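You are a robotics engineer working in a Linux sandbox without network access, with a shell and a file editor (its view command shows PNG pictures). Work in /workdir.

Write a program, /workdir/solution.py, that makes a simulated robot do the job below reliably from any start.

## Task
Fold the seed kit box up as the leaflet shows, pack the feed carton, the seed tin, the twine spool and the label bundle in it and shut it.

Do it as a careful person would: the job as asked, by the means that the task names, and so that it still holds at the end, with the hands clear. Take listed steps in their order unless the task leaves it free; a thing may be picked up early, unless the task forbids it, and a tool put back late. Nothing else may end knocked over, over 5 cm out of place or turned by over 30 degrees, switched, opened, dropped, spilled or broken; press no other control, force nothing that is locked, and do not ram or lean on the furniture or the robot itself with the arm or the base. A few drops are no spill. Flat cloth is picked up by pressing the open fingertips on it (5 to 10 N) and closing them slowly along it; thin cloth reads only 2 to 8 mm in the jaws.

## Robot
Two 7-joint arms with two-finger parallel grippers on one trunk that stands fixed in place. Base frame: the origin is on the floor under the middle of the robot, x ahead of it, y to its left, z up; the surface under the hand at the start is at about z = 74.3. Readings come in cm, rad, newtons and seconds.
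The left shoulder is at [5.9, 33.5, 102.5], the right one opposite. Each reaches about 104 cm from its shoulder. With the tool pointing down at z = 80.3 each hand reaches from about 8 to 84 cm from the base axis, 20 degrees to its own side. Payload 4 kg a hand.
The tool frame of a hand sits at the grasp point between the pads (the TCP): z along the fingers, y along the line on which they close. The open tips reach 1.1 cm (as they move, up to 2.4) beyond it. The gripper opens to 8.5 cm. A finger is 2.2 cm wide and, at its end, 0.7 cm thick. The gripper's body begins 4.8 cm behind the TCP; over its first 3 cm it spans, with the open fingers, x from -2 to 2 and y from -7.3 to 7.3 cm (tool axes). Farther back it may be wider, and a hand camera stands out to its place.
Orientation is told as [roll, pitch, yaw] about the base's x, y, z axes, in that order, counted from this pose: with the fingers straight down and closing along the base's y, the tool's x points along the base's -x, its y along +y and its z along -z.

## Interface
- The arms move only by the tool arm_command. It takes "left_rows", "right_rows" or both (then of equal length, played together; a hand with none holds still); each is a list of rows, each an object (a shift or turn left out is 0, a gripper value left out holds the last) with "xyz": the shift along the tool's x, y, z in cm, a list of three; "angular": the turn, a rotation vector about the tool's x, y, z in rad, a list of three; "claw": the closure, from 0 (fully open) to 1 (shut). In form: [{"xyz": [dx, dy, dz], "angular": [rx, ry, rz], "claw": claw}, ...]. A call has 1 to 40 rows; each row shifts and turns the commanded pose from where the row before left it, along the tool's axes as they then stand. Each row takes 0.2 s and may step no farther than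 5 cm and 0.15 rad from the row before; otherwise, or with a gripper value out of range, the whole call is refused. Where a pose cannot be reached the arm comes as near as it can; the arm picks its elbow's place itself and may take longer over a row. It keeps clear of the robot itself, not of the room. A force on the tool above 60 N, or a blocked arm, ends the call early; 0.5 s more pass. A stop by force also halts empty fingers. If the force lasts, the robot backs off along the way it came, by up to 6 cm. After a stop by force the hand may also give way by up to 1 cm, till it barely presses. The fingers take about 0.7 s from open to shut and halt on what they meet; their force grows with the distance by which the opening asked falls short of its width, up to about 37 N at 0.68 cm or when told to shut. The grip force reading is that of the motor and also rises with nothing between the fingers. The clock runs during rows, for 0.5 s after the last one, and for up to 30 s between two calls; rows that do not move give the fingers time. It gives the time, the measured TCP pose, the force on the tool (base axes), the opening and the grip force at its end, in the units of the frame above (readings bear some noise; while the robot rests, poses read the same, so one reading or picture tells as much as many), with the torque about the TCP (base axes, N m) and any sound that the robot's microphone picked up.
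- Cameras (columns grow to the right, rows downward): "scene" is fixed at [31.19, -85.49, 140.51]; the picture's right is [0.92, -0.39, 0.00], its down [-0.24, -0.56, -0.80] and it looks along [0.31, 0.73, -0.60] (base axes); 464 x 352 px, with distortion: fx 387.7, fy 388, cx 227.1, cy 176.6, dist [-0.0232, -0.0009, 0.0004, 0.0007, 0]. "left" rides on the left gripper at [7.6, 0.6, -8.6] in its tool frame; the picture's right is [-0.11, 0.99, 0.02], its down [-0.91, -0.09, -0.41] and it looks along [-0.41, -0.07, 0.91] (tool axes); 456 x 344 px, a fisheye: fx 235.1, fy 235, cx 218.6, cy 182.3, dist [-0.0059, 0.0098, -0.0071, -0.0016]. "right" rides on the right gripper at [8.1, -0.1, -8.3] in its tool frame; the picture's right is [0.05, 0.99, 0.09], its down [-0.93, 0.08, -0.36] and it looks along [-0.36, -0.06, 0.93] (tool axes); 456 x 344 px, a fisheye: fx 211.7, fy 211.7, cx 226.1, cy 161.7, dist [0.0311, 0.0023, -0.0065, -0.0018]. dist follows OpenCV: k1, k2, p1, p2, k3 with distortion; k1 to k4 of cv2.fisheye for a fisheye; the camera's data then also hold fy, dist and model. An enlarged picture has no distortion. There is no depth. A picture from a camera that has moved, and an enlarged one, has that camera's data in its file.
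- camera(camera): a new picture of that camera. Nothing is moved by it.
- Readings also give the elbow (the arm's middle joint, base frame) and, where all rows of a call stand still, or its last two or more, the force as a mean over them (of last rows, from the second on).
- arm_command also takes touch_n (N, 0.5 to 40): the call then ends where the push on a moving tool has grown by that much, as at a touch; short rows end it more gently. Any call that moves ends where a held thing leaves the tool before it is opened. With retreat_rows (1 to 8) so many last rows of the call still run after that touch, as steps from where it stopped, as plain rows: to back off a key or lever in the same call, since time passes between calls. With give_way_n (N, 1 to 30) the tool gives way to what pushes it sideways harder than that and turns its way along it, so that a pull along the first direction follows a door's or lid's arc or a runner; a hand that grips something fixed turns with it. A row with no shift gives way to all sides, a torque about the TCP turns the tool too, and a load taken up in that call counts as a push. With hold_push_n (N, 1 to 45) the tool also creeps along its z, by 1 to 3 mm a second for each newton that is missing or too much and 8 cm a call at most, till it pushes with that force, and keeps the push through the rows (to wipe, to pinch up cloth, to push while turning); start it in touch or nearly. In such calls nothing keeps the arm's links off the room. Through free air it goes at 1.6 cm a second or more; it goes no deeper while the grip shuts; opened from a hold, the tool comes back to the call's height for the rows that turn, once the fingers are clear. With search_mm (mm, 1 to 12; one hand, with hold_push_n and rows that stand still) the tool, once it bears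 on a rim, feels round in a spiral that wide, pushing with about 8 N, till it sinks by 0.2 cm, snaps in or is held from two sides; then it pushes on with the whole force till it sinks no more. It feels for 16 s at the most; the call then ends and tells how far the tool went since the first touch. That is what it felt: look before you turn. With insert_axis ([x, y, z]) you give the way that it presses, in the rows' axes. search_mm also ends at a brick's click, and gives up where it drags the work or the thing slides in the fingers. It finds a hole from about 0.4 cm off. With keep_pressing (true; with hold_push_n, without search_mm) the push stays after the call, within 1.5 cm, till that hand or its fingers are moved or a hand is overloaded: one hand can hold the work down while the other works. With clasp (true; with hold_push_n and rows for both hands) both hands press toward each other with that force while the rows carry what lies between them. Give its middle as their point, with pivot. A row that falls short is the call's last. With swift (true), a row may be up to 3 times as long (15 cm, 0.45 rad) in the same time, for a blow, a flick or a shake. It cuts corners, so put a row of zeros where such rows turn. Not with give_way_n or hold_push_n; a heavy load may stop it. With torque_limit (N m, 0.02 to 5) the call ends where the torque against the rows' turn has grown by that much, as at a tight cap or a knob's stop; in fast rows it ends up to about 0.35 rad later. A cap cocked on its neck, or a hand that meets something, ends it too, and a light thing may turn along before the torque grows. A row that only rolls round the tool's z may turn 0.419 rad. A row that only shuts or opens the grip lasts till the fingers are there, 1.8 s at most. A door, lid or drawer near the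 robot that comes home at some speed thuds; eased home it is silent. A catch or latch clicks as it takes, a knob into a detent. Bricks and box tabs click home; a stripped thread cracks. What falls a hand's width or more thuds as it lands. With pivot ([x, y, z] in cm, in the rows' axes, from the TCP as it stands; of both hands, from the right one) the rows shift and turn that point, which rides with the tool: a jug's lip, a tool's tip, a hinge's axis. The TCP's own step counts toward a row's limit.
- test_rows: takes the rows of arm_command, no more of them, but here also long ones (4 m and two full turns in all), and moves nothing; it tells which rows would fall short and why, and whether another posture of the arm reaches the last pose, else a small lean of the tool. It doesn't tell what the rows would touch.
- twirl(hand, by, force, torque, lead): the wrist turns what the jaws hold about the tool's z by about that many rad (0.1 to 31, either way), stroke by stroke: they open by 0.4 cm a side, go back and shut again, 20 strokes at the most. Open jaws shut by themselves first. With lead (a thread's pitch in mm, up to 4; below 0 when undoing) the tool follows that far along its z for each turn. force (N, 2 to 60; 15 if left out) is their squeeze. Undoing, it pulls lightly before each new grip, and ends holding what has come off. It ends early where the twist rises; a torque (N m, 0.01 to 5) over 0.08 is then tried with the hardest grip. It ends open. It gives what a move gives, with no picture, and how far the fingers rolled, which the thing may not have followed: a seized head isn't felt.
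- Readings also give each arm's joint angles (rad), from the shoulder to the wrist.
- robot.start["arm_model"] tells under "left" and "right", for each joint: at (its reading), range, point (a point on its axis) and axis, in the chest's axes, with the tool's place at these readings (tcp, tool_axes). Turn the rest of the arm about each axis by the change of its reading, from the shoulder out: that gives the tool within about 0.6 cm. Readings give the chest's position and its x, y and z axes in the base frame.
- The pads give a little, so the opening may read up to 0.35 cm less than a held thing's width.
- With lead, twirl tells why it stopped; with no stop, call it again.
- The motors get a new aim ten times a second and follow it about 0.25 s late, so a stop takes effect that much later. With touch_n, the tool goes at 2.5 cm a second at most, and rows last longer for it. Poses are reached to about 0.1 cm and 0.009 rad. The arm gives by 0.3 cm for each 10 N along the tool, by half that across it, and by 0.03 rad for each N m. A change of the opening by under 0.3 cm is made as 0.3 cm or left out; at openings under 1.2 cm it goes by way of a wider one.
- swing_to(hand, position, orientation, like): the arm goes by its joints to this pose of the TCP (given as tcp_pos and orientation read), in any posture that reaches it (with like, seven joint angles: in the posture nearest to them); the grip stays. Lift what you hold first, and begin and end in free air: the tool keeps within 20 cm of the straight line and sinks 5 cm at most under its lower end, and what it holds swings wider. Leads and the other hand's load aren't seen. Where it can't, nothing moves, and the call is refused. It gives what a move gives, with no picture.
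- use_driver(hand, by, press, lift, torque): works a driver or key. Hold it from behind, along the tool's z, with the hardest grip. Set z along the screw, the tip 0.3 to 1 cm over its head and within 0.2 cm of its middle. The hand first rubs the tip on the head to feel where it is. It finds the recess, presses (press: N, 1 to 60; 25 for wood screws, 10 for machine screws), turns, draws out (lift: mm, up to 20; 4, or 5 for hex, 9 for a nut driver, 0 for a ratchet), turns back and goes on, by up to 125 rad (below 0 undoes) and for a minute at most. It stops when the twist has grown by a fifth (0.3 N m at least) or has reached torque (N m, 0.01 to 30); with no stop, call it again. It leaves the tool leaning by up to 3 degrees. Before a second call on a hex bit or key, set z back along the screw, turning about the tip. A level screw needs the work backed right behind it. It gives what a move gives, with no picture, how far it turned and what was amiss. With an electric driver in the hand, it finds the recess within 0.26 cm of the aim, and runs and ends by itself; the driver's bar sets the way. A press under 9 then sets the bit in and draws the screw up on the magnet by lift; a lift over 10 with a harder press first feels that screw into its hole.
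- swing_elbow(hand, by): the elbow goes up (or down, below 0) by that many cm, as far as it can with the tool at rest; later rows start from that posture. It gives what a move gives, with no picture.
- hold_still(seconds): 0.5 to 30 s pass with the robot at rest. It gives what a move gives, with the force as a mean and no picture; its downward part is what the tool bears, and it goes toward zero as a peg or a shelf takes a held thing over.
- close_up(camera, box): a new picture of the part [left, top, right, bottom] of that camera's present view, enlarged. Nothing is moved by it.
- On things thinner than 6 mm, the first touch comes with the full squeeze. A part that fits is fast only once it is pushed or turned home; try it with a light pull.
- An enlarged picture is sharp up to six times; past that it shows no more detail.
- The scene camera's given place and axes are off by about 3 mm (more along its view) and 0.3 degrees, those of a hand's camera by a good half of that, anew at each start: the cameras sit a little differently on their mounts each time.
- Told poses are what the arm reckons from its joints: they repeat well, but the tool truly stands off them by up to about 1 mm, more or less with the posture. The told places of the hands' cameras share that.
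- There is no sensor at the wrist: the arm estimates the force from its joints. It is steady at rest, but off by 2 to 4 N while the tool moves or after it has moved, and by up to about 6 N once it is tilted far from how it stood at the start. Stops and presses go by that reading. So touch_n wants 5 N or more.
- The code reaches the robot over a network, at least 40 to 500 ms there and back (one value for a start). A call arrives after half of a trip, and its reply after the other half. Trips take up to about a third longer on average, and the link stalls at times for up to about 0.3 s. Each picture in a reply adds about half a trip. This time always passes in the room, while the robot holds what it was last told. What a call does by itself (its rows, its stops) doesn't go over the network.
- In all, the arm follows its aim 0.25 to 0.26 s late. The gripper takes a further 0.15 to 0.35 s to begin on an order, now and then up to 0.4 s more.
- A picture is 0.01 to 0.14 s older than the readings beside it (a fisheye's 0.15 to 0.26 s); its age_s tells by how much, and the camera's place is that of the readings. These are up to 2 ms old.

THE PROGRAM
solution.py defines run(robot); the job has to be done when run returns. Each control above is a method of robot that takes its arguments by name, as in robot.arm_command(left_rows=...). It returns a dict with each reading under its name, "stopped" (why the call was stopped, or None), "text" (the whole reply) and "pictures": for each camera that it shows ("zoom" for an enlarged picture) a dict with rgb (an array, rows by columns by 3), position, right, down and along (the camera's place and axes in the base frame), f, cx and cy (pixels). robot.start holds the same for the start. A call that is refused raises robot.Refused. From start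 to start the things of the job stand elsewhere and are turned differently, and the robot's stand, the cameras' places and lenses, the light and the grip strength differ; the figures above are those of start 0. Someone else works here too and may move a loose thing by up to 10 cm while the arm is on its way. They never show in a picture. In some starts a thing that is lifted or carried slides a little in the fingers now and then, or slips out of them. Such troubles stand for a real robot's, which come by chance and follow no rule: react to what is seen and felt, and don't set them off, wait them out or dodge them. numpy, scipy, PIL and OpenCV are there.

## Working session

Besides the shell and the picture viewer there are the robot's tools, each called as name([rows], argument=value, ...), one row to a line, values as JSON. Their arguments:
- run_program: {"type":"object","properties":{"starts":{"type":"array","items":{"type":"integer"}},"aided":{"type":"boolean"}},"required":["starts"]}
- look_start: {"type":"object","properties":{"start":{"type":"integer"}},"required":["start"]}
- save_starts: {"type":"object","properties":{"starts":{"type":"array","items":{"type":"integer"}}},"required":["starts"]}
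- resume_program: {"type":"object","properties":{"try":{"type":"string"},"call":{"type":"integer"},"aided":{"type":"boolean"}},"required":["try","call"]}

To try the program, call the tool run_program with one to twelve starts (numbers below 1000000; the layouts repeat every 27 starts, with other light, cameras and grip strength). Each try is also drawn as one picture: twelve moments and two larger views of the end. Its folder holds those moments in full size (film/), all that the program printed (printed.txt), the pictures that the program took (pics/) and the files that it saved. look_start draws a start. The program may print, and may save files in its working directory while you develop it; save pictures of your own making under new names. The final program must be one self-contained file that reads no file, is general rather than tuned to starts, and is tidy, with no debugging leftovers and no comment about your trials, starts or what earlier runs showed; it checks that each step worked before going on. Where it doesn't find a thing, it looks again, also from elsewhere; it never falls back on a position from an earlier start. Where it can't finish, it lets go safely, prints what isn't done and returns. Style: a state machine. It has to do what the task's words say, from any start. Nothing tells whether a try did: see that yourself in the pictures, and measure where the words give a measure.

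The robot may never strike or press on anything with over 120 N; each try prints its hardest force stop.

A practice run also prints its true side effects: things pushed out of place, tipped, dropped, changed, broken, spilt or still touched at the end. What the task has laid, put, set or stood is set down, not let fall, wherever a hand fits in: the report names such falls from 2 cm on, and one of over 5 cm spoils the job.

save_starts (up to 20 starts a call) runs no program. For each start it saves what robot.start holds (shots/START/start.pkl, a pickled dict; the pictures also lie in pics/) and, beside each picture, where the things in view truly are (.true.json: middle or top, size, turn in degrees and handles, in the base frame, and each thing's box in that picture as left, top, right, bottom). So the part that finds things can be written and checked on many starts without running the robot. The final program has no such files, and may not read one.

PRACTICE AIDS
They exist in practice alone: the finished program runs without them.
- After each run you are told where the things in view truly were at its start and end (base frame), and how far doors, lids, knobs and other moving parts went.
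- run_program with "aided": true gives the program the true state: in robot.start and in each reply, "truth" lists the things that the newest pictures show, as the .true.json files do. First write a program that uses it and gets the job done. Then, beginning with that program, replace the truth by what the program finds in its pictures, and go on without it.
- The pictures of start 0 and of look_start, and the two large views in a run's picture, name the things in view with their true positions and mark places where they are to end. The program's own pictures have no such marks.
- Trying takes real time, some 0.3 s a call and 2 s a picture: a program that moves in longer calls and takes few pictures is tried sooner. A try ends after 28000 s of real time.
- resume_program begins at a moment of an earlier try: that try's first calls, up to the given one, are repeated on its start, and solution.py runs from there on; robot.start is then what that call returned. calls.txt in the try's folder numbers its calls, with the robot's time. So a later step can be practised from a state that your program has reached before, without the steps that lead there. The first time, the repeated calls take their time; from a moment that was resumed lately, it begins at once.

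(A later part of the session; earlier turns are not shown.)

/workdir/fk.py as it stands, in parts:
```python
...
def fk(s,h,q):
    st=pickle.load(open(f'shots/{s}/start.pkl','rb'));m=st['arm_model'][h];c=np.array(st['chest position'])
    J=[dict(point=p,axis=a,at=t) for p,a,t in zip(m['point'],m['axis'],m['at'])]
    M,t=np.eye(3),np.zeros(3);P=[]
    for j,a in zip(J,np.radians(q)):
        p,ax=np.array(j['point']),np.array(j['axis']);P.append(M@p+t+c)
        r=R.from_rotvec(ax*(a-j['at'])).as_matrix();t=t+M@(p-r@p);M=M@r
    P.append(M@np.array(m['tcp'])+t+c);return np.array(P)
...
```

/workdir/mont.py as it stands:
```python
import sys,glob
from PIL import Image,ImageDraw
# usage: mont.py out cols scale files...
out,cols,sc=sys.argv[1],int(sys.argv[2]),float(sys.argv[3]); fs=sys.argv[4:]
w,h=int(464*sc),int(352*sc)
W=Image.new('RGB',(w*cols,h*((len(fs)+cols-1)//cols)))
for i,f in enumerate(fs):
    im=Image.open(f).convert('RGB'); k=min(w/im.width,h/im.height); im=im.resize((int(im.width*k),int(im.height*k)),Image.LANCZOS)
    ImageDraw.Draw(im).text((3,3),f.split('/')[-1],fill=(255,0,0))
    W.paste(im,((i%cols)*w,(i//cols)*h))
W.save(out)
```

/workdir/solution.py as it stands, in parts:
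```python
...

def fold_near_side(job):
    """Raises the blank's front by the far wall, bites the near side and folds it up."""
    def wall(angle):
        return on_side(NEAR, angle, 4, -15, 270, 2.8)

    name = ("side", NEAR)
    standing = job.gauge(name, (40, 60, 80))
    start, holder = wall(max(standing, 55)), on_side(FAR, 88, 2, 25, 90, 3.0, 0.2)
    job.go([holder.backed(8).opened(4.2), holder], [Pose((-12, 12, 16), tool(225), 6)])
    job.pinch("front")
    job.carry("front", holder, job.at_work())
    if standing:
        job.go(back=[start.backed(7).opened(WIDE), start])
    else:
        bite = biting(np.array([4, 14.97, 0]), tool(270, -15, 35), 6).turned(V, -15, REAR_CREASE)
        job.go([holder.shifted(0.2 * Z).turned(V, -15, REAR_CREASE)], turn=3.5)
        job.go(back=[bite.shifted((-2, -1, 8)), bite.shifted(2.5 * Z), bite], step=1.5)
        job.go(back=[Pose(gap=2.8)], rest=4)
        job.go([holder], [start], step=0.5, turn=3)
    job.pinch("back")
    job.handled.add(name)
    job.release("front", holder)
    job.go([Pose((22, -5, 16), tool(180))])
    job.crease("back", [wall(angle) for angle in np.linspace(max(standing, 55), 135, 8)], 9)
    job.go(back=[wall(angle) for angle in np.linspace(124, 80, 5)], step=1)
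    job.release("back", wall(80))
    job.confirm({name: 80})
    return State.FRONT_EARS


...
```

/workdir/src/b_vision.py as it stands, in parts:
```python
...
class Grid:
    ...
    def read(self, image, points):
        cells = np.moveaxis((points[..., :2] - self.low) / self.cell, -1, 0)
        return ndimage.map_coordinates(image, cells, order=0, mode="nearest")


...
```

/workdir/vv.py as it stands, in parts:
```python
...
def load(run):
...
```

```bash
cd /workdir && mkdir -p bak/058 && cp src/*.py bak/058/; cat d.sh; sed -n 1145,1158p solution.py; for s in 8:108:116 15:52:61 10:63:72 54:62:78 61:76:85 46:107:115; do IFS=: read a b c <<< $s; echo "-- $a"; awk -v b=$b -v c=$c '$1>=b && $1<=c' runs/058_start$a/detail.txt | sed 's/fold_near_side//; s/err.*|/|/' | cut -c1-220; done
```

```text
# usage: d.sh RUN FROM TO [sed-extra]
awk -v a=$2 -v b=$3 '$1>=a && $1<=b && $1!="=="' runs/$1/detail.txt | cut -d'|' -f1 | sed -E "s/ arm_ [a-z_]*//; s/  */ /g; s/\[ /[/g; $4"
    job.pinch("front")
    job.carry("front", holder, job.at_work())
    if standing:
        job.go(back=[start.backed(7).opened(WIDE), start])
    else:
        bite = biting(np.array([4, 14.97, 0]), tool(270, -15, 35), 6).turned(V, -15, REAR_CREASE)
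        job.go([holder.shifted(0.2 * Z).turned(V, -15, REAR_CREASE)], turn=3.5)
        job.go(back=[bite.shifted((-2, -1, 8)), bite.shifted(2.5 * Z), bite], step=1.5)
        job.go(back=[Pose(gap=2.8)], rest=4)
        job.go([holder], [start], step=0.5, turn=3)
    job.pinch("back")
    job.handled.add(name)
    job.release("front", holder)
    job.go([Pose((22, -5, 16), tool(180))])
-- 8
108 arm_ :1145 l [ 2.2 -9.8  3.1] F[-2  2  0] w0.29 g24 r [-12.   12.1  16. ] F[0 1 1] w6.03 g0 | [  2  54 -22  82 -11  42  83] [ 26  21 -16 107   7  53   0]
109 arm_ :1146 l [ 2.2 -9.9  3.1] F[-1  0  1] w0.29 g25 r [-11.9  12.1  15.9] F[0 0 1] w6.03 g0 | [  2  54 -22  82 -11  42  82] [ 26  21 -16 107   7  53   0]
110 arm_ :1151 l [ 0.9 -9.9  6. ] F[-1  2  4] w0.29 g25 r [-11.9  12.1  15.9] F[0 0 1] w6.03 g0 | [18 50 -9 72 -4 55 67] [ 26  21 -16 107   7  53   0]
111 arm_ :1152 l [ 1.  -9.9  5.9] F[-1  4  3] w0.29 g25 r [ 3.8 13.1  2.3] F[0 2 1] w6.03 g0 | [19 50 -9 73 -4 55 67] [ 93  55  39 141   4 -47   7]
112 arm_ :1153 l [ 1.  -9.8  5.8] F[-1  4  1] w0.29 g24 r [ 3.7 13.1  2.3] F[-1  1  2] w2.89 g2 | [18 51 -9 73 -4 55 67] [ 93  55  39 141   4 -47   7]
113 arm_ :1154 l [  2.4 -10.3   3.4] F[-1 -4  2] w0.29 g25 r [ 4.1 11.6  2.6] F[0 6 0] w2.81 g2 | [  3  53 -20  81 -12  42  83] [ 94  47  38 128   2 -16  21]
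114 arm_ :1155 l [  2.2 -10.    3.3] F[-3 -1  4] w0.29 g25 r [ 4.  11.3  2.7] F[2 3 1] w0.6 g7 | [  3  53 -20  81 -12  43  83] [ 94  48  38 128   2 -17  21]
115 arm_ :1157 l [ 2.2 -9.9  3.1] F[-2  2  1] w2.99 g0 r [ 4.  11.3  2.7] F[1 3 1] w0.57 g6 | [  3  54 -20  81 -12  43  83] [ 94  48  38 128   2 -17  21]
116 arm_ :1157 l [  5.6 -10.1  10.4] F[-2  1 -2] w2.99 g0 r [ 4.  11.3  2.7] F[1 3 1] w0.57 g6 | [ -1  47 -21  80 -12  52  83] [ 94  48  38 128   2 -17  21]
-- 15
52 arm_ :1144 l [ 2.  -9.6  3.2] F[ 2 -2  2] w4.21 g0 r [-12.1  12.1  15.9] F[-1 -2  3] w6.0 g0 | [ -4  58 -35  79   8  43  69] [ 29  22 -10 106   5  53   4]
53 arm_ :1145 l [ 2.  -9.7  3.2] F[ 1 -3  2] w0.29 g30 r [-12.1  12.1  15.9] F[-1 -2  4] w6.0 g0 | [ -4  58 -35  79   7  43  69] [ 29  22 -10 106   5  53   4]
54 arm_ :1146 l [ 2.  -9.6  3.2] F[ 1 -3  1] w0.29 g30 r [-12.2  12.4  15.9] F[-1 -2  4] w6.0 g0 | [ -4  59 -35  78   8  44  70] [ 29  22 -10 106   5  53   4]
55 arm_ :1151 l [ 0.8 -9.7  6. ] F[ 2 -2  2] w0.29 g30 r [-12.2  12.4  15.9] F[-1 -3  4] w6.0 g0 | [ 11  55 -26  69  13  57  57] [ 29  22 -10 106   5  53   4]
56 arm_ :1152 l [ 0.7 -9.6  6. ] F[ 2 -1  1] w0.29 g30 r [ 3.7 13.2  2.3] F[ 0 -1  3] w6.0 g0 | [ 11  55 -25  69  13  57  57] [ 93  58  44 139  11 -49   0]
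57 arm_ :1153 l [ 0.8 -9.6  6. ] F[ 3 -1  0] w0.32 g29 r [ 3.7 13.1  2.3] F[-2 -3  4] w2.87 g3 | [ 10  55 -26  69  13  57  58] [ 93  58  44 139  11 -50   0]
58 arm_ :1154 l [  1.4 -10.    4.6] F[ 1 -2  0] w0.32 g30 r [ 3.9 12.4  2.4] F[0 3 1] w2.84 g1 | [  4  56 -30  74  10  50  63] [ 95  53  45 134  16 -33   2]
59 arm_ :1154 l [  2.  -10.2   3.5] F[ 0 -7  4] w0.32 g30 r [ 4.  11.6  2.7] F[-2  6  2] w2.87 g2 | [ -3  58 -35  77   7  44  69] [ 94  50  42 127  16 -17   7]
60 arm_ :1155 l [ 2.  -9.8  3.4] F[ 0 -2  3] w0.29 g30 r [ 4.  11.2  2.7] F[2 0 4] w0.41 g10 | [ -3  59 -35  77   7  45  69] [ 94  50  43 127  16 -18   7]
61 arm_ :1157 l [ 2.  -9.7  3.2] F[ 1 -2  1] w2.99 g0 r [ 3.9 11.2  2.7] F[1 0 4] w0.32 g8 | [ -4  59 -35  77   7  45  70] [ 94  50  43 127  16 -18   7]
-- 10
63 arm_ :1144 l [ 2.  -9.6  3.3] F[0 0 3] w4.16 g0 r [-11.9  11.9  15.9] F[-1  0 -1] w6.05 g0 | [  3  54 -21  83 -12  41  84] [ 30  21 -11 108   5  52   2]
64 arm_ :1145 l [ 2.  -9.6  3.4] F[ 0 -1  2] w0.29 g25 r [-11.9  11.9  15.9] F[-1 -1 -1] w6.05 g0 | [  3  54 -21  83 -12  41  84] [ 30  21 -11 108   5  52   2]
65 arm_ :1146 l [ 2.  -9.5  3.4] F[0 0 1] w0.29 g25 r [-11.8  12.2  15.9] F[-1  0 -1] w6.05 g0 | [  3  54 -21  82 -12  42  83] [ 30  21 -11 108   5  52   2]
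66 arm_ :1151 l [ 0.7 -9.6  6.2] F[-1  0  3] w0.29 g25 r [-11.8  12.2  15.9] F[-1  0 -2] w6.05 g0 | [19 50 -8 74 -5 53 69] [ 30  21 -11 108   5  52   2]
67 arm_ :1152 l [ 0.8 -9.6  6.1] F[0 0 2] w0.29 g25 r [ 3.9 13.1  2.2] F[-2  1 -1] w6.05 g0 | [19 50 -8 74 -5 54 69] [ 92  56  38 140   4 -49   6]
68 arm_ :1153 l [ 0.8 -9.5  6.1] F[ 2  0 -1] w0.32 g25 r [ 3.8 13.   2.4] F[-4  2  0] w3.01 g3 | [19 50 -8 73 -5 54 68] [ 93  56  38 140   4 -48   7]
69 arm_ :1154 l [  1.5 -10.    4.7] F[-1 -2  1] w0.32 g24 r [ 4.1 12.5  2.4] F[-2  2 -2] w2.56 g2 | [ 12  51 -13  78  -8  47  75] [ 92  50  36 135   2 -32  15]
70 arm_ :1154 l [  1.9 -10.3   3.6] F[-1 -4  5] w0.32 g25 r [ 4.  11.5  2.7] F[1 8 0] w2.84 g2 | [  3  53 -20  82 -13  41  84] [ 95  49  39 128   3 -17  18]
71 arm_ :1155 l [ 1.9 -9.8  3.5] F[-1  0  5] w0.29 g24 r [ 4.1 11.1  2.7] F[3 2 0] w0.32 g25 | [  3  54 -20  82 -13  41  84] [ 94  49  39 128   3 -18  18]
72 arm_ :1157 l [ 1.8 -9.8  3.5] F[-1  0  1] w3.01 g0 r [ 3.9 11.2  2.7] F[1 3 0] w0.29 g25 | [  3  54 -20  82 -13  42  84] [ 95  49  39 128   3 -18  18]
-- 54
62 swin fold_far_side:1132 l [ 9.   0.2 22.1] F[0 0 0] w8.51 g0 r [-22.   -0.1  23.9] F[ 0 -2 -1] w8.51 g0 | [ 40  26  22  85 -10  71 -17] [ 18  22   0  86   0  72 -18]
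63 arm_ :1144 l [ 2.1 -9.7  3.3] F[ 0 -1 -1] w4.17 g0 r [-12.   11.9  15.8] F[ 0 -2 -2] w6.05 g0 | [  7  51 -14  83 -21  43  89] [ 27  20 -14 107   6  54   2]
64 arm_ :1145 l [ 2.1 -9.6  3.4] F[ 0  0 -1] w0.28 g34 r [-12.   11.9  15.9] F[ 0 -2 -2] w6.05 g0 | [  7  51 -14  84 -21  43  89] [ 27  20 -14 107   6  54   2]
65 arm_ :1146 l [ 2.1 -9.6  3.3] F[0 2 2] w0.28 g35 r [-12.1  12.2  15.9] F[ 0 -2 -2] w6.05 g0 | [  7  52 -14  82 -20  44  89] [ 27  20 -14 107   6  54   2]
66 arm_ :1151 l [ 0.8 -9.7  6.3] F[1 0 2] w0.28 g35 r [-12.1  12.2  15.9] F[ 0 -2 -2] w6.05 g0 | [ 22  49  -2  73 -11  55  72] [ 27  20 -14 107   6  54   2]
67 arm_ :1152 l [ 0.8 -9.8  6.2] F[1 1 3] w0.28 g35 r [ 3.8 13.   2.2] F[ 0 -1  0] w6.05 g0 | [ 22  49  -2  73 -11  56  72] [ 92  54  39 140   5 -46   7]
68 arm_ :1153 l [ 0.8 -9.7  6. ] F[1 1 0] w0.28 g35 r [ 3.8 12.9  2.3] F[ 1 -2  1] w2.97 g3 | [ 22  50  -2  73 -11  56  72] [ 92  54  39 140   5 -46   7]
69 arm_ :1154 l [  1.8 -10.1   4.5] F[ 1 -1  0] w0.28 g34 r [ 4.  12.1  2.3] F[ 0 -1 -1] w2.88 g1 | [ 13  50  -8  78 -16  48  81] [ 94  49  39 133   6 -27  13]
70 arm_ :1154 l [  1.7 -10.1   4.2] F[ 0  1 -1] w0.28 g34 r [ 3.9 12.1  2.4] F[ 0 -1  1] w2.83 g1 | [ 12  50  -9  78 -16  48  82] [ 94  48  40 133   6 -26  13]
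71 arm_  l [  1.7 -10.1   4.2] F[ 0  0 -1] w2.8 g0 r [ 3.9 12.1  2.5] F[ 0 -1  1] w2.83 g0 | [ 12  51  -9  78 -16  48  82] [ 94  48  40 133   6 -26  13]
72 arm_  l [  4.4 -10.3  11.8] F[-1  0 -1] w2.8 g0 r [ 3.9 12.1  2.5] F[ 0 -1  1] w2.83 g0 | [ 10  44  -9  76 -15  57  81] [ 94  48  40 133   6 -26  13]
73 arm_  l [  4.4 -10.4  22.7] F[ 0 -1 -1] w2.8 g0 r [ 3.9 12.1  2.5] F[ 0 -1  1] w2.83 g0 | [ 10  38  -9  66 -14  72  76] [ 94  48  40 133   6 -26  13]
74 arm_  l [  4.4 -10.4  22.7] F[ 0 -1 -1] w2.8 g0 r [ 3.9 12.1  2.5] F[ 0 -1  1] w5.32 g0 | [ 10  38  -9  66 -14  72  76] [ 94  48  40 133   6 -26  13]
75 arm_  l [  4.4 -10.4  22.7] F[ 0 -1 -1] w2.8 g0 r [ 3.9 12.1  2.5] F[ 0 -1  1] w5.32 g0 | [ 10  38  -9  66 -14  72  76] [ 94  48  40 133   6 -26  13]
76 arm_  l [  4.4 -10.4  22.7] F[ 0 -1 -1] w2.8 g0 r [ 3.9 12.1  2.4] F[ 0 -1 -1] w5.32 g0 | [ 10  38  -9  66 -14  72  76] [ 94  48  40 133   6 -26  13]
77 swin  l [23.   9.3 27.3] F[-1  0  1] w2.8 g0 r [ 3.9 12.1  2.5] F[0 0 0] w5.32 g0 | [ 15   6   5 101  -1  73 -10] [ 94  48  40 133   6 -26  13]
78 arm_  l [23.   9.3 27.3] F[0 0 1] w2.8 g0 r [ 3.9 12.2 23.8] F[ 0 -1 -1] w5.32 g0 | [ 15   6   5 101  -1  73 -10] [117  16  62 121  15  16  21]
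-- 61
76 arm_ :1144 l [-12.1  12.   15.9] F[ 0 -1  0] w6.01 g0 r [ 2.  -9.7  3.3] F[1 1 0] w4.16 g0 | [ 29  20 -12 108   5  52   1] [  6  52 -15  83 -18  42  88]
77 arm_ :1145 l [-12.1  12.   15.9] F[ 0 -1  1] w6.01 g0 r [ 2.  -9.7  3.3] F[1 1 0] w0.29 g20 | [ 29  20 -12 108   5  52   1] [  6  52 -15  83 -18  43  88]
78 arm_ :1146 l [-11.9  12.3  16. ] F[ 0 -1  0] w6.01 g0 r [ 2.  -9.7  3.3] F[1 2 1] w0.29 g20 | [ 29  20 -12 108   5  52   1] [  6  52 -15  82 -18  43  88]
79 arm_ :1151 l [-11.9  12.3  15.9] F[-1 -1  1] w6.01 g0 r [ 0.7 -9.7  6.1] F[1 0 0] w0.29 g20 | [ 29  20 -12 108   5  52   1] [21 50 -4 73 -9 54 71]
80 arm_ :1152 l [ 3.7 13.1  2.3] F[ 0 -1  0] w6.01 g0 r [ 0.8 -9.7  6.1] F[1 0 0] w0.29 g20 | [ 93  55  38 140   5 -48   7] [22 50 -3 73 -9 55 71]
81 arm_ :1153 l [ 3.7 13.1  2.4] F[ 0 -1  1] w2.97 g2 r [ 0.8 -9.7  6. ] F[1 0 0] w0.33 g20 | [ 92  55  38 141   5 -48   7] [22 50 -3 73 -9 55 71]
82 arm_ :1154 l [ 3.9 12.4  2.5] F[ 0  0 -1] w2.84 g2 r [  1.5 -10.1   4.7] F[ 0 -1  0] w0.33 g20 | [ 92  50  36 135   3 -32  16] [ 15  50  -8  78 -13  47  78]
83 arm_ :1154 l [ 4.2 11.6  2.6] F[0 4 0] w2.93 g2 r [  1.9 -10.3   3.6] F[-1 -5  2] w0.33 g20 | [ 94  48  37 128  -1 -17  23] [  6  53 -16  82 -18  43  88]
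84 arm_ :1155 l [ 4.1 11.2  2.7] F[ 1 -2  0] w0.33 g20 r [ 1.9 -9.8  3.5] F[-1  0  2] w0.33 g20 | [ 93  48  37 128  -1 -18  23] [  6  53 -16  81 -18  43  87]
85 arm_ :1157 l [ 4.  11.2  2.7] F[ 0 -2  1] w0.29 g20 r [ 1.9 -9.7  3.2] F[ 0  1 -1] w2.99 g0 | [ 94  48  37 128  -1 -17  23] [  6  53 -16  82 -18  43  88]
-- 46
107 arm_ :1144 l [ 1.9 -9.7  3.3] F[ 1  0 -1] w4.24 g0 r [-11.9  11.9  16. ] F[ 2 -2 -1] w6.03 g0 | [ -3  56 -34  81   5  42  70] [ 30  19  -9 107   4  54   4]
108 arm_ :1145 l [ 1.9 -9.7  3.2] F[0 0 0] w0.29 g21 r [-11.9  11.9  16. ] F[ 2 -2 -1] w6.03 g0 | [ -3  56 -34  82   5  41  70] [ 30  20  -9 107   4  54   4]
109 arm_ :1146 l [ 2.  -9.8  3.2] F[ 0  2 -2] w0.29 g21 r [-12.6  12.1  16. ] F[ 2 -2 -1] w6.03 g0 | [ -4  56 -34  81   5  42  71] [ 30  20  -9 107   4  54   4]
110 arm_ :1151 l [ 0.7 -9.7  6. ] F[1 1 0] w0.29 g21 r [-12.5  12.1  16. ] F[ 2 -2 -1] w6.03 g0 | [ 11  52 -24  72  10  56  58] [ 30  20  -9 107   4  54   4]
111 arm_ :1152 l [ 0.7 -9.7  5.9] F[-1  1  0] w0.29 g21 r [ 3.8 12.9  2.3] F[4 0 0] w6.03 g0 | [ 11  52 -24  72  10  56  58] [ 93  54  39 140   6 -46   6]
112 arm_ :1153 l [ 0.7 -9.7  5.9] F[ 0  1 -1] w0.31 g20 r [ 3.8 12.9  2.4] F[3 0 4] w2.96 g3 | [ 11  52 -24  72  10  55  58] [ 93  54  39 140   5 -46   6]
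113 arm_ :1154 l [  1.4 -10.1   4.7] F[ 1  3 -2] w0.31 g20 r [ 4.  12.3  2.4] F[3 0 0] w2.83 g0 | [  4  53 -28  78   8  48  64] [ 94  49  38 134   5 -30  14]
114 arm_ :1154 l [  2.  -10.2   3.5] F[ 0 -3  1] w0.31 g20 r [ 4.1 11.5  2.7] F[2 6 3] w2.91 g2 | [ -3  56 -34  81   5  42  70] [ 94  47  38 128   0 -16  22]
115 arm_ :1155 l [ 1.9 -9.9  3.3] F[-1  2  1] w0.29 g21 r [ 4.  11.2  2.7] F[ 4 -3  1] w0.39 g8 | [ -3  56 -34  81   5  42  70] [ 94  47  38 128   0 -16  23]
```

```bash
cd /workdir && cat fk.py; cat kin.py | head -80; cat dry.py; grep -n "leant\|near the robot" runs/*/printed.txt | cut -c1-170
```

```text
import pickle,numpy as np
from scipy.spatial.transform import Rotation as R
def fk(s,h,q):
    st=pickle.load(open(f'shots/{s}/start.pkl','rb'));m=st['arm_model'][h];c=np.array(st['chest position'])
    J=[dict(point=p,axis=a,at=t) for p,a,t in zip(m['point'],m['axis'],m['at'])]
    M,t=np.eye(3),np.zeros(3);P=[]
    for j,a in zip(J,np.radians(q)):
        p,ax=np.array(j['point']),np.array(j['axis']);P.append(M@p+t+c)
        r=R.from_rotvec(ax*(a-j['at'])).as_matrix();t=t+M@(p-r@p);M=M@r
    P.append(M@np.array(m['tcp'])+t+c);return np.array(P)
if __name__=='__main__':
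    np.set_printoptions(precision=1,suppress=True)
    print(np.hstack([fk(2,'right',[95,48,39,128,1,-17,21]),fk(2,'left',[3,54,-21,81,-11,43,82]),fk(0,'right',[56,43,-14,127,121,38,-86])]))
import numpy as np
from scipy.spatial.transform import Rotation as Rot
def posture(h,p,R,sw=0):
    S=np.array([5.9,33.5 if h=='left' else -33.5,102.5]); W=p-31*R[:,2]; d=np.linalg.norm(W-S); e=(W-S)/d
    dd=min(d,73.49); a=(42.1**2-31.4**2+dd*dd)/(2*dd); hh=np.sqrt(max(0,42.1**2-a*a))
    up=np.array([0,0,1.])-e*e[2]; up/=np.linalg.norm(up); E=S+a*e+hh*(up*np.cos(sw)+np.cross(e,up)*np.sin(sw))
    f=(W-E)/np.linalg.norm(W-E); z=R[:,2]; q6=np.degrees(np.arccos(f@z)); a6=-np.cross(f,z)
    q7=np.degrees(np.arctan2(np.cross(a6,R[:,1])@-z,a6@R[:,1]))
    return d,q6,q7
def show(h,P,x=50,y=3,a=90,z=74):
    B=Rot.from_euler('z',a,degrees=True).as_matrix(); R=B@P[1]; p=np.array([x,y,z])+B@np.array(P[0])-2.4*R[:,2]
    return '%.0f/%.0f/%.0f'%posture(h,p,R)
# offline kinematic dry run over layouts
from tv import *
import kin,inspect
for f in sorted(glob.glob('src/[e-z]_*.py')): exec(compile(open(f).read(),f,'exec'))
STATES=[f.__name__ for f in ACTIONS.values()]
L=pickle.load(open('v/layouts.pkl','rb'));L[6]=(L[6][0],L[6][1],np.array([.08,31.1]))
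def seg(a,b,c,d):
    t=np.linspace(0,1,12)[:,None];return np.linalg.norm((a+t*(b-a))[:,None]-(c+t*(d-c))[None],axis=2).min()
class Fake:
    Refused=KeyError
    def __init__(s,st):
        s.start=st;s.P={h:[np.array(st[h+'_tcp_pos'],float),upright(0)] for h in HANDS};s.bad={};s.q={};s.start={**st,**s.rep()}
    def rep(s):
        r={'text':'','stopped':None}
        for h,(p,R) in s.P.items(): r.update({h+'_tcp_pos':p.copy(),h+'_orientation':Rotation.from_matrix(R@DOWN).as_euler('xyz'),h+'_grip_width':2,h+'_joint angles':[1]*7,h+'_grasp_force':25,h+'_contact_force':[0,0,0]})
        return r
    def arm_command(s,**k):
        fr=sys._getframe()
        while fr.f_code.co_name not in STATES: fr=fr.f_back
        w=f'{fr.f_code.co_name}:{fr.f_lineno}'
        def flag(key,val): s.bad[w,key]=max(s.bad.get((w,key),-999),round(val))
        for i in range(40):
            for h in HANDS:
                rows=k.get(h+'_rows',[])
                if i>=len(rows): continue
                r=rows[i];assert np.linalg.norm(r['xyz'])<=5 and np.linalg.norm(r.get('angular',0))<=.15 and 0<=r.get('claw',0)<=1
                P=s.P[h];P[0]=P[0]+P[1]@r['xyz'];P[1]=P[1]@Rotation.from_rotvec(r.get('angular',[0,0,0])).as_matrix()
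                d,q6,q7=kin.posture(h,*P)
                if d>72.8: flag(h[0]+'far',d)
                if d<25.5: flag(h[0]+'near',-d)
                if q6>114: flag(h[0]+'q6',q6)
                if abs(q7)>160: flag(h[0]+'q7',abs(q7))
            (p,R),(q,S)=s.P.values();g=seg(p-8*R[:,2],p-31*R[:,2],q-8*S[:,2],q-31*S[:,2])
            if g<15: flag('hands',-g)
        return s.rep()
    def hold_still(s,**k): return s.rep()
    swing_elbow=hold_still
if __name__=='__main__':
  for s in map(int,sys.argv[1:] or range(20)):
    f=Fake(pickle.load(open(f'shots/{s}/start.pkl','rb')));j=Job(f);T=truth(s)
    j.box=Box(L[s][0],L[s][1],{});j.edge=L[s][2];j.table=table_grid(j.box.origin[2],.4);x,y=j.table.points[...,0]-np.polyval(j.edge,j.table.points[...,1]),j.table.points[...,1]
    j.bare=(x>0)&(x<42)&(abs(y)<55);j.items={n:Sighting(0,np.array([*T[n]['centre'][:2],j.table.z]),T[n]['yaw']+90,T[n]['size'][0],T[n]['size'][1]+.2,False) for n in KINDS}
    j.view=lambda *a:None;j.check_grip=lambda *a,**k:None;j.arms.clicks=2;j.gauge=lambda n,a:a[0]*(n in j.handled);j.stowed=lambda n:True
    fit_box=lambda v,b,*a,**k:(b,1);likeliest=lambda v,b:b[0];find_item=lambda n,*a:j.items[n]
    for n in STATES[1:-1]+['pack']*3+['shut']:
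        old={n:v.foot for n,v in j.items.items()};globals()[n](j)
        if n=='make_room': mv=[f"{n[:5]}{old[n][:2].round()}>{v.foot[:2].round()}" for n,v in j.items.items() if v.foot is not old[n]]
    print(s,*mv,'|',*[f'{a}/{b}{abs(c)}' for (a,b),c in f.bad.items() if not(b[1:]=='q7' and a[:6] in('fold_f','roll_f'))])
runs/049_start2/printed.txt:1:  TEXT 68 fold_near_side:1067 the right forearm leant on something, up to 9 N
runs/058_start10/printed.txt:2:  TEXT 71 fold_near_side:1155 the right forearm leant on something, up to 7 N
runs/058_start15/printed.txt:2:  TEXT 60 fold_near_side:1155 the right forearm leant on something, up to 5 N
runs/058_start54/printed.txt:2:  TEXT 70 fold_near_side:1154 stopped in row 4 (right hand): the arm was blocked (arm near the robot's body); the commanded pose is now the
runs/058_start54/printed.txt:4:Trying to fold the near side up: stopped in row 4 (right hand): the arm was blocked (arm near the robot's body); the commanded pose is now 
runs/058_start54/printed.txt:5:  TEXT 75  stopped in row 1 (right hand): the arm was blocked (arm near the robot's body); the commanded pose is now the measured one
runs/058_start54/printed.txt:6:  TEXT 76  stopped in row 1 (right hand): the arm was blocked (arm near the robot's body); the commanded pose is now the measured one
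runs/058_start8/printed.txt:3:  TEXT 114 fold_near_side:1155 the right forearm leant on something, up to 13 N
```

View /workdir/runs/058_start8/film.png

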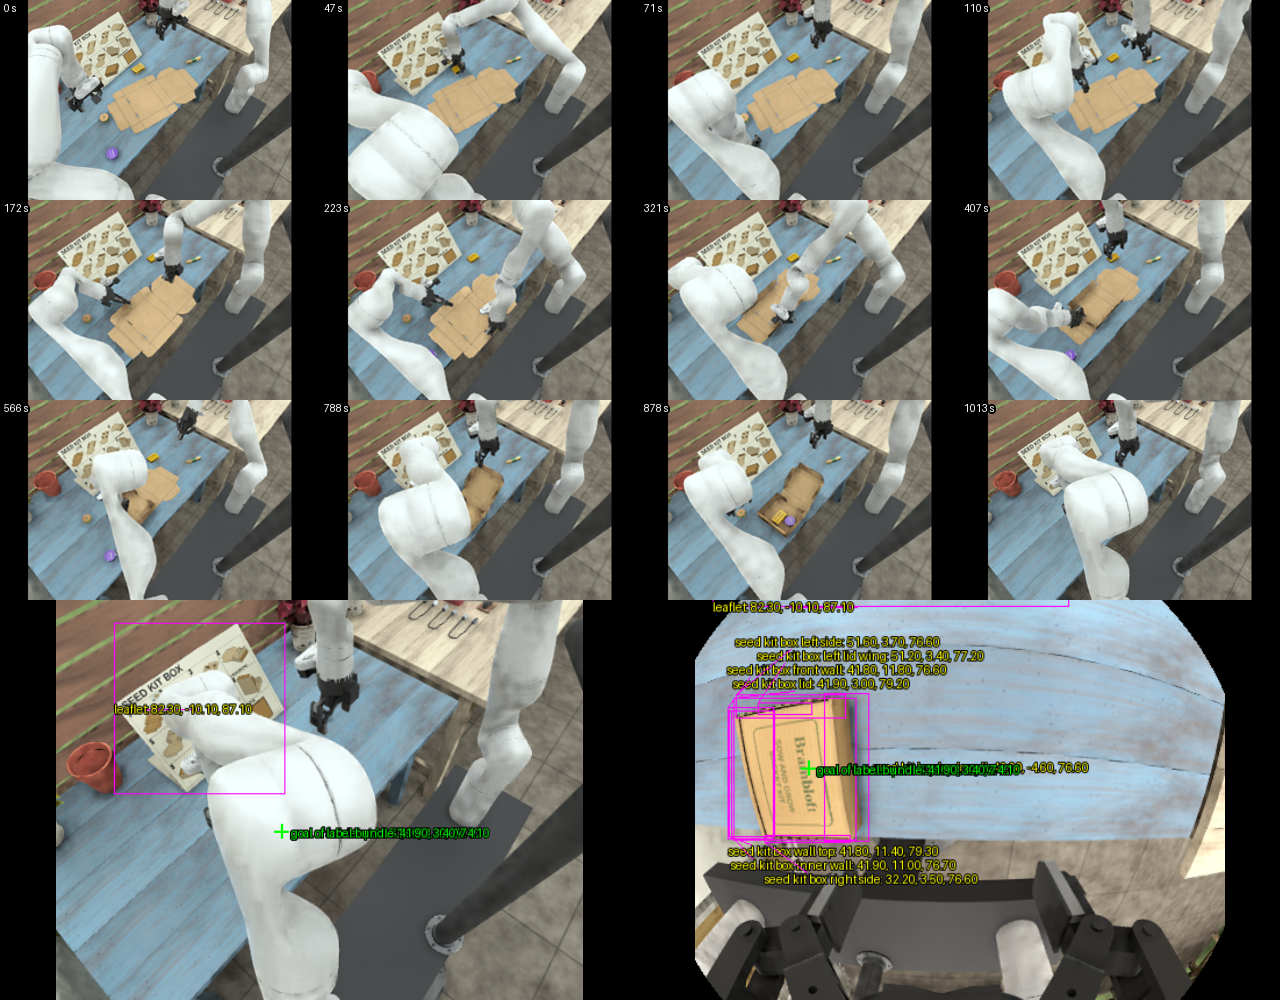

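```bash
cd /workdir && python3 -c "
from fk import *
np.set_printoptions(precision=1,suppress=True,linewidth=200)
print(np.hstack([fk(8,'right',[94,48,38,128,2,-17,21]),fk(8,'right',[93,55,39,141,4,-47,7]),fk(54,'right',[94,48,40,133,6,-26,13]),fk(8,'left',[3,53,-20,81,-12,43,83])]))
"; ls runs/058_start8/film runs/058_start8/pics | head -30; ls shots/8/pics; cat shots/8/pics/000_scene.json
```

```text
[[  6.  -33.   89.6   6.  -33.   89.6   6.  -33.   89.6   6.   33.   89.6]
 [  6.5 -33.  102.5   6.5 -33.  102.5   6.5 -33.  102.5   6.   33.5 102.5]
 [  6.1 -17.3 116.6   6.3 -15.7 114.5   6.1 -17.3 116.6  22.9  33.3 115.1]
 [  4.5  -1.5 130.3   4.9   1.7 126.3   4.5  -1.5 130.3  39.5  31.8 128. ]
 [ 14.1  -1.4 111.8  13.   -5.1 108.3  14.   -3.3 111.8  53.2  23.5 114.7]
 [ 19.2  -1.5 102.6  17.4  -8.6  99.3  19.   -4.3 102.6  60.2  19.5 107.8]
 [ 28.4   3.   89.3  26.8  -1.3  87.6  28.3   1.2  89.8  59.9  12.5  92.6]
 [ 36.2   6.8  78.1  34.9   4.8  77.6  36.2   5.9  79.   59.6   6.6  79.7]]
runs/058_start8/film:
00_0s.png
01_47s.png
02_71s.png
03_110s.png
04_172s.png
05_223s.png
06_321s.png
07_407s.png
08_566s.png
09_788s.png
10_878s.png
11_1013s.png

runs/058_start8/pics:
000_left.json
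000_left.png
000_right.json
000_right.png
000_scene.json
000_scene.png
001_left.json
001_left.png
002_right.json
002_right.png
008_left.json
008_left.png
009_right.json
009_right.png
011_left.json
000_left.json
000_left.png
000_left.true.json
000_right.json
000_right.png
000_right.true.json
000_scene.json
000_scene.png
000_scene.true.json
{"position": [4.04, 30.56, 165.91], "right": [-0.7887, -0.6147, 0.0], "down": [-0.5267, 0.6758, -0.5157], "along": [0.317, -0.4067, -0.8568], "f": 331.3, "cx": 242.0, "cy": 174.1, "fy": 330.8, "dist": [-0.0528, 0.0059, 0.0007, -0.0005, 0], "model": "radial", "age_s": 0.093}
```

```bash
cd /workdir && python3 mont.py v/m.png 3 1 shots/8/pics/000_scene.png runs/058_start8/film/05_223s.png runs/058_start8/film/06_321s.png shots/54/pics/000_scene.png shots/10/pics/000_scene.png shots/15/pics/000_scene.png; for s in 54 10 15; do cat shots/$s/pics/000_scene.json; echo; done
```

```text
{"position": [15.69, -107.5, 164.4], "right": [0.9163, -0.4005, 0.0], "down": [-0.246, -0.5628, -0.7892], "along": [0.3161, 0.7231, -0.6142], "f": 493.9, "cx": 218.1, "cy": 174.5, "fy": 494.0, "dist": [-0.0609, 0.0093, 0.0001, -0.0006, 0], "model": "radial", "age_s": 0.1}
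{"position": [24.2, -7.66, 186.24], "right": [0.1778, -0.9841, 0.0], "down": [-0.9521, -0.1721, -0.2526], "along": [0.2486, 0.0449, -0.9676], "f": 429.1, "cx": 226.1, "cy": 179.1, "fy": 428.5, "dist": [0.0132, -0.0036, 0.0009, -0.0001, 0], "model": "radial", "age_s": 0.044}
{"position": [23.04, -106.99, 164.74], "right": [0.9386, -0.3451, 0.0], "down": [-0.2214, -0.6021, -0.7671], "along": [0.2647, 0.72, -0.6415], "f": 460.6, "cx": 234.7, "cy": 175.3, "fy": 460.1, "dist": [-0.017, 0.0133, -0.0011, -0.0005, 0], "model": "radial", "age_s": 0.06}
```

View /workdir/v/m.png

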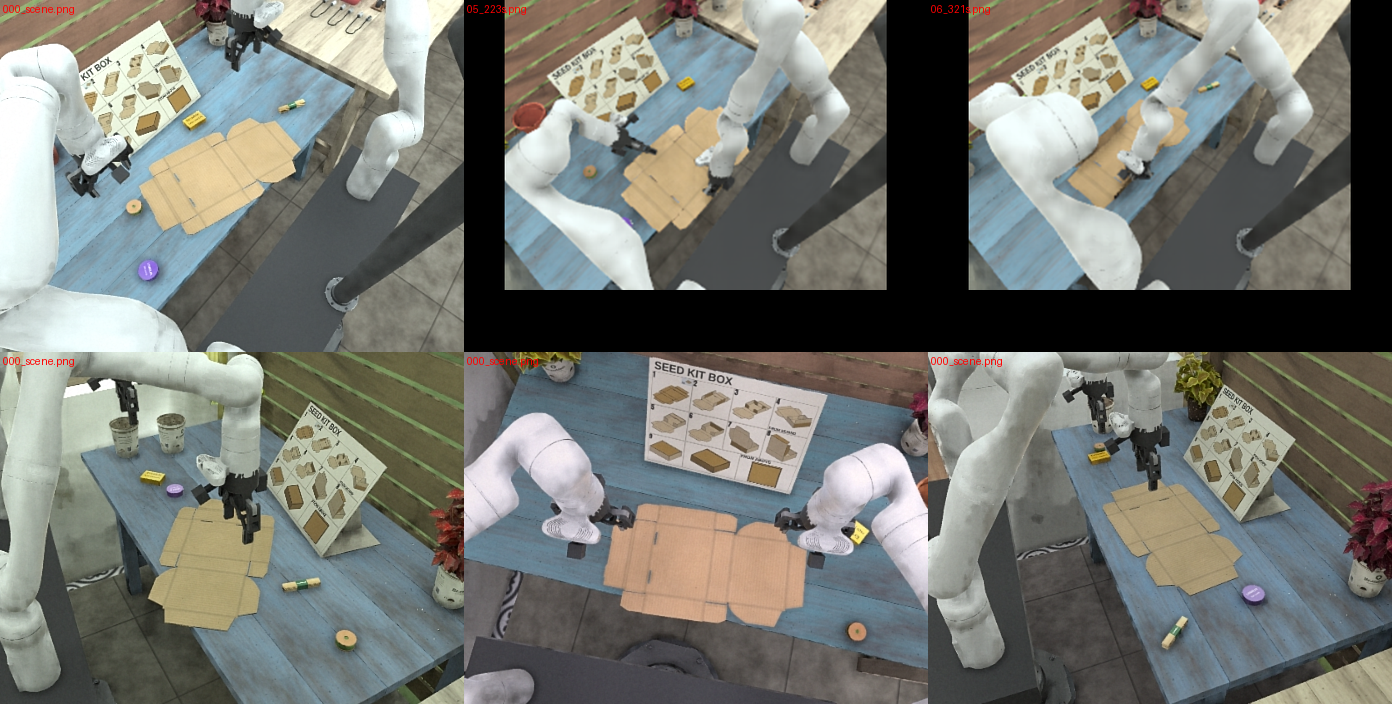

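```bash
cd /workdir && python3 -c "
import json,numpy as np
c=json.load(open('shots/8/pics/000_scene.json'))
def ray(u,v): return np.array(c['along'])+np.array(c['right'])*(u-c['cx'])/c['f']+np.array(c['down'])*(v-c['cy'])/c['fy']
for (u,v) in [(341,293),(362,188),(464,165),(464,212)]:
    d=ray(u,v);print([(np.array(c['position'])+d*(z-c['position'][2])/d[2]).round(1).tolist() for z in (74,110,120,130)])
"
cat > elb.py <<'E'
# nearest approach of the arms to the mast over the logged call ends
import sys,re,glob
from fk import *
import functools
M=np.array([-5.5,0])
def seg(a,b):
    t=np.linspace(0,1,12)[:,None];return a+t*(b-a)
for run in sys.argv[1:]:
    worst={};arms={}
    for l in open(run+'/detail.txt'):
        if l.startswith('==') or '|' not in l: continue
        q=np.array(re.findall(r'-?\d+',l.split('|')[1]),float).reshape(2,7);w=l.split()[2] if ':' in l.split()[2] else 'letgo'
        P=[fk(8,h,qq) for h,qq in zip(('left','right'),q)]
        S=[np.vstack([seg(p[1],p[3]),seg(p[3],p[5]),seg(p[5],p[6])]) for p in P]
        for h,s in zip('lr',S):
            d=np.linalg.norm(s[:,:2]-M,axis=1).min()
            if d<17: worst[h+' '+w]=min(worst.get(h+' '+w,99),d)
        d=np.linalg.norm(S[0][:,None]-S[1],axis=2).min()
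        if d<17: arms[w]=min(arms.get(w,99),d)
    print(run[5:],'MAST',*[f'{k}={v:.1f}' for k,v in worst.items()],'ARMS',*[f'{k}={v:.0f}' for k,v in arms.items()])
E
sed -i 's/^def fk(s,h,q):/import functools\n@functools.cache\ndef load(s): return pickle.load(open(f"shots\/{s}\/start.pkl","rb"))\ndef fk(s,h,q):/; s/st=pickle.load(open(f.shots\/{s}\/start.pkl.,.rb.));m=/st=load(s);m=/' fk.py; python3 elb.py runs/058_start{8,54,61,16}
```

```text
[[-5.5, -0.1, 74.0], [-1.8, 11.9, 110.0], [-0.7, 15.3, 120.0], [0.3, 18.6, 130.0]]
[[5.0, -32.3, 74.0], [4.6, -7.7, 110.0], [4.5, -0.8, 120.0], [4.4, 6.0, 130.0]]
[[-17.4, -60.8, 74.0], [-9.0, -25.0, 110.0], [-6.7, -15.1, 120.0], [-4.4, -5.1, 130.0]]
[[-23.2, -43.8, 74.0], [-12.6, -14.7, 110.0], [-9.6, -6.6, 120.0], [-6.6, 1.5, 130.0]]
058_start8 MAST r fold_near_side:1152=10.5 r fold_near_side:1153=10.5 r fold_near_side:1154=10.2 r fold_near_side:1155=10.1 r fold_near_side:1157=10.1 r fold_near_side:1158=10.1 r roll_front_wall:1214=12.2 r roll_front_wall:1216=13.3 r roll_front_wall:1218=13.3 r roll_front_wall:1219=13.3 r roll_front_wall:1221=13.3 r roll_front_wall:1222=10.5 ARMS roll_front_wall:1214=14 roll_front_wall:1216=13 roll_front_wall:1218=16 roll_front_wall:1219=16 roll_front_wall:1221=16 roll_front_wall:1222=15
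058_start54 MAST r fold_near_side:1152=10.5 r fold_near_side:1153=10.5 r fold_near_side:1154=10.0 r letgo=10.1 r fold_near_side:1155=10.2 r fold_near_side:1157=10.2 r fold_near_side:1158=10.2 r roll_front_wall:1214=12.7 r roll_front_wall:1216=13.3 r roll_front_wall:1218=13.3 r roll_front_wall:1219=13.3 r roll_front_wall:1221=13.3 r roll_front_wall:1222=10.5 ARMS roll_front_wall:1216=17
058_start61 MAST l fold_near_side:1152=10.5 l fold_near_side:1153=11.1 l fold_near_side:1154=10.1 l fold_near_side:1155=10.6 l fold_near_side:1157=10.1 l fold_near_side:1158=10.1 l roll_front_wall:1214=12.7 l roll_front_wall:1216=13.4 l roll_front_wall:1218=13.4 l roll_front_wall:1219=13.4 l roll_front_wall:1221=13.4 l roll_front_wall:1222=10.2 l fold_flap:1301=14.1 ARMS roll_front_wall:1214=15 roll_front_wall:1216=14 roll_front_wall:1218=16 roll_front_wall:1219=17 roll_front_wall:1221=17 roll_front_wall:1222=15
058_start16 MAST r fold_near_side:1152=11.1 r fold_near_side:1153=11.1 r fold_near_side:1154=10.6 r fold_near_side:1155=10.6 r fold_near_side:1157=10.6 r fold_near_side:1158=10.6 r roll_front_wall:1214=12.7 r roll_front_wall:1216=13.4 r roll_front_wall:1218=13.4 r roll_front_wall:1219=13.4 r roll_front_wall:1221=13.4 r roll_front_wall:1222=10.2 r fold_flap:1301=14.1 ARMS roll_front_wall:1214=14 roll_front_wall:1216=13 roll_front_wall:1218=16 roll_front_wall:1219=16 roll_front_wall:1221=16 roll_front_wall:1222=15
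```

```bash
cd /workdir; cat > e2.py <<'E'
import sys,re,glob
from fk import *
np.set_printoptions(precision=0,suppress=True,linewidth=200)
M=np.array([-5.5,0]);rows=[]
for run in sorted(glob.glob('runs/05[128]_*')):
    e=re.search(r'edge \[\s*(\S+)\s+([\d.]+)',open(run+'/printed.txt').read());best={}
    for l in open(run+'/detail.txt'):
        if l.startswith('==') or '|' not in l: continue
        w=l.split()[2].split(':')[0]
        if w not in('fold_near_side','roll_front_wall'): continue
        q=np.array(re.findall(r'-?\d+',l.split('|')[1]),float).reshape(2,7)
        for h,qq in zip(('left','right'),q):
            p=fk(8,h,qq);d=np.linalg.norm(p[3,:2]-M)
            if d<best.get(w,(99,))[0]: best[w]=(round(d,1),qq.astype(int),p[7,:2].astype(int))
    rows.append((float(e[2]),run[5:],best))
for e,r,b in sorted(rows,key=lambda r:r[0]): print(e,r,*[x for v in b.values() for x in v])
E
python3 e2.py
```

```text
Traceback (most recent call last):
  File "/workdir/e2.py", line 15, in <module>
    rows.append((float(e[2]),run[5:],best))
                       ~^^^
TypeError: 'NoneType' object is not subscriptable
```

```bash
cd /workdir && sed -i 's/rows.append((float(e\[2\])/rows.append((float(e[2] if e else 0)/' e2.py && python3 e2.py
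```

```text
0.0 052_start46
25.3 052_start32 29.9 [ 55  42 -17 127 118  39 -83] [35  6] 10.3 [ 96  42  37 104  18  28 -85] [37 10]
29.8 058_start8 10.1 [ 94  48  38 128   2 -17  21] [36  6] 10.5 [ 95  43  36 104  20  27 -87] [38 10]
29.9 052_start35 21.3 [ 76  30  39 114 134 -32 -95] [37  4] 10.5 [ 95  43  37 104  18  27 -86] [38 10]
30.3 058_start16 10.6 [ 93  48  36 129  -3 -18  25] [35  6] 10.2 [ 95  44  36 105  20  26 -87] [37  9]
30.4 052_start43 10.0 [ 94  49  38 128   0 -17  21] [36  6] 10.0 [ 95  45  36 103  18  27 -86] [37 11]
31.1 051_start6 20.3 [ 79  30  43 114 132 -34 -94] [36  4] 10.0 [ 96  43  38 103  17  28 -83] [38 10]
31.2 058_start46 10.0 [ 94  49  38 134   5 -30  14] [34  6] 10.5 [ 95  43  36 104  19  27 -86] [37 10]
32.2 052_start37 21.7 [ 75  30  37 114 133 -31 -94] [36  4] 10.0 [ 95  45  37 105  20  25 -87] [38  9]
32.3 058_start10 9.4 [ 95  49  39 128   3 -17  18] [36  6] 10.2 [ 95  44  36 105  19  25 -87] [37 10]
33.1 051_start1 29.6 [ 56  43 -15 127 119  39 -85] [36  5] 10.5 [ 95  43  36 104  21  27 -87] [38 10]
35.3 051_start11 9.4 [ 95  49  39 128   2 -18  20] [36  7] 10.0 [ 95  45  37 103  18  26 -86] [38 11]
36.0 052_start40 20.3 [ 79  30  43 113 133 -34 -95] [37  4] 10.3 [ 96  42  37 104  18  27 -84] [37 11]
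36.9 058_start61 10.1 [ 94  48  37 128  -1 -17  23] [35 -6] 10.2 [ 95  44  36 104  19  26 -86] [ 37 -10]
38.3 052_start45 28.4 [ 58  41 -12 127 119  36 -85] [36  6] 13.0 [ 90  42  31 101  24  31 -90] [39 10]
38.3 058_start18 20.6 [ 78  30  42 113 134 -34 -95] [37  4] 10.5 [ 95  43  38 103  17  28 -83] [39 10]
38.5 058_start54 10.0 [ 94  49  39 133   6 -27  13] [35  6] 10.5 [ 95  43  37 104  17  27 -83] [38 10]
38.9 051_start4 10.0 [ 94  49  40 128   8 -17  15] [37  6] 10.5 [ 94  45  38 103  15  26 -82] [39 10]
39.6 052_start17 12.3 [ 90  47  36 127  -1 -17  26] [38  6] 10.0 [ 95  45  40 103  12  25 -78] [39 10]
40.2 052_start42 9.9 [ 94  50  41 127  13 -18  10] [37  6] 10.5 [ 94  45  39 104  14  24 -80] [40 10]
40.3 051_start3 21.5 [ 75  31  41 110 134 -35 -94] [39  4] 11.4 [ 93  43  38 103  15  26 -79] [40 10]
40.3 058_start15 9.3 [ 95  53  45 134  16 -33   2] [36  5] 10.5 [ 94  45  39 103  14  25 -80] [40 10]
42.8 051_start9 10.0 [ 94  54  50 125  35 -22 -12] [41  6] 12.9 [ 89  46  35 100  16  26 -80] [42 10]
43.4 051_start12 9.4 [ 95  52  51 125  39 -20 -14] [41  6] 14.8 [ 86  43  32 100  23  28 -84] [43 10]
43.4 052_start39 11.1 [ 92  52  49 130  28 -30  -5] [40  5] 13.2 [ 89  44  36 100  15  27 -77] [42 10]
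43.9 051_start14 12.8 [ 89  51  43 124  23 -19   4] [41  6] 13.4 [ 88  47  38 100  12  24 -74] [44  9]
```

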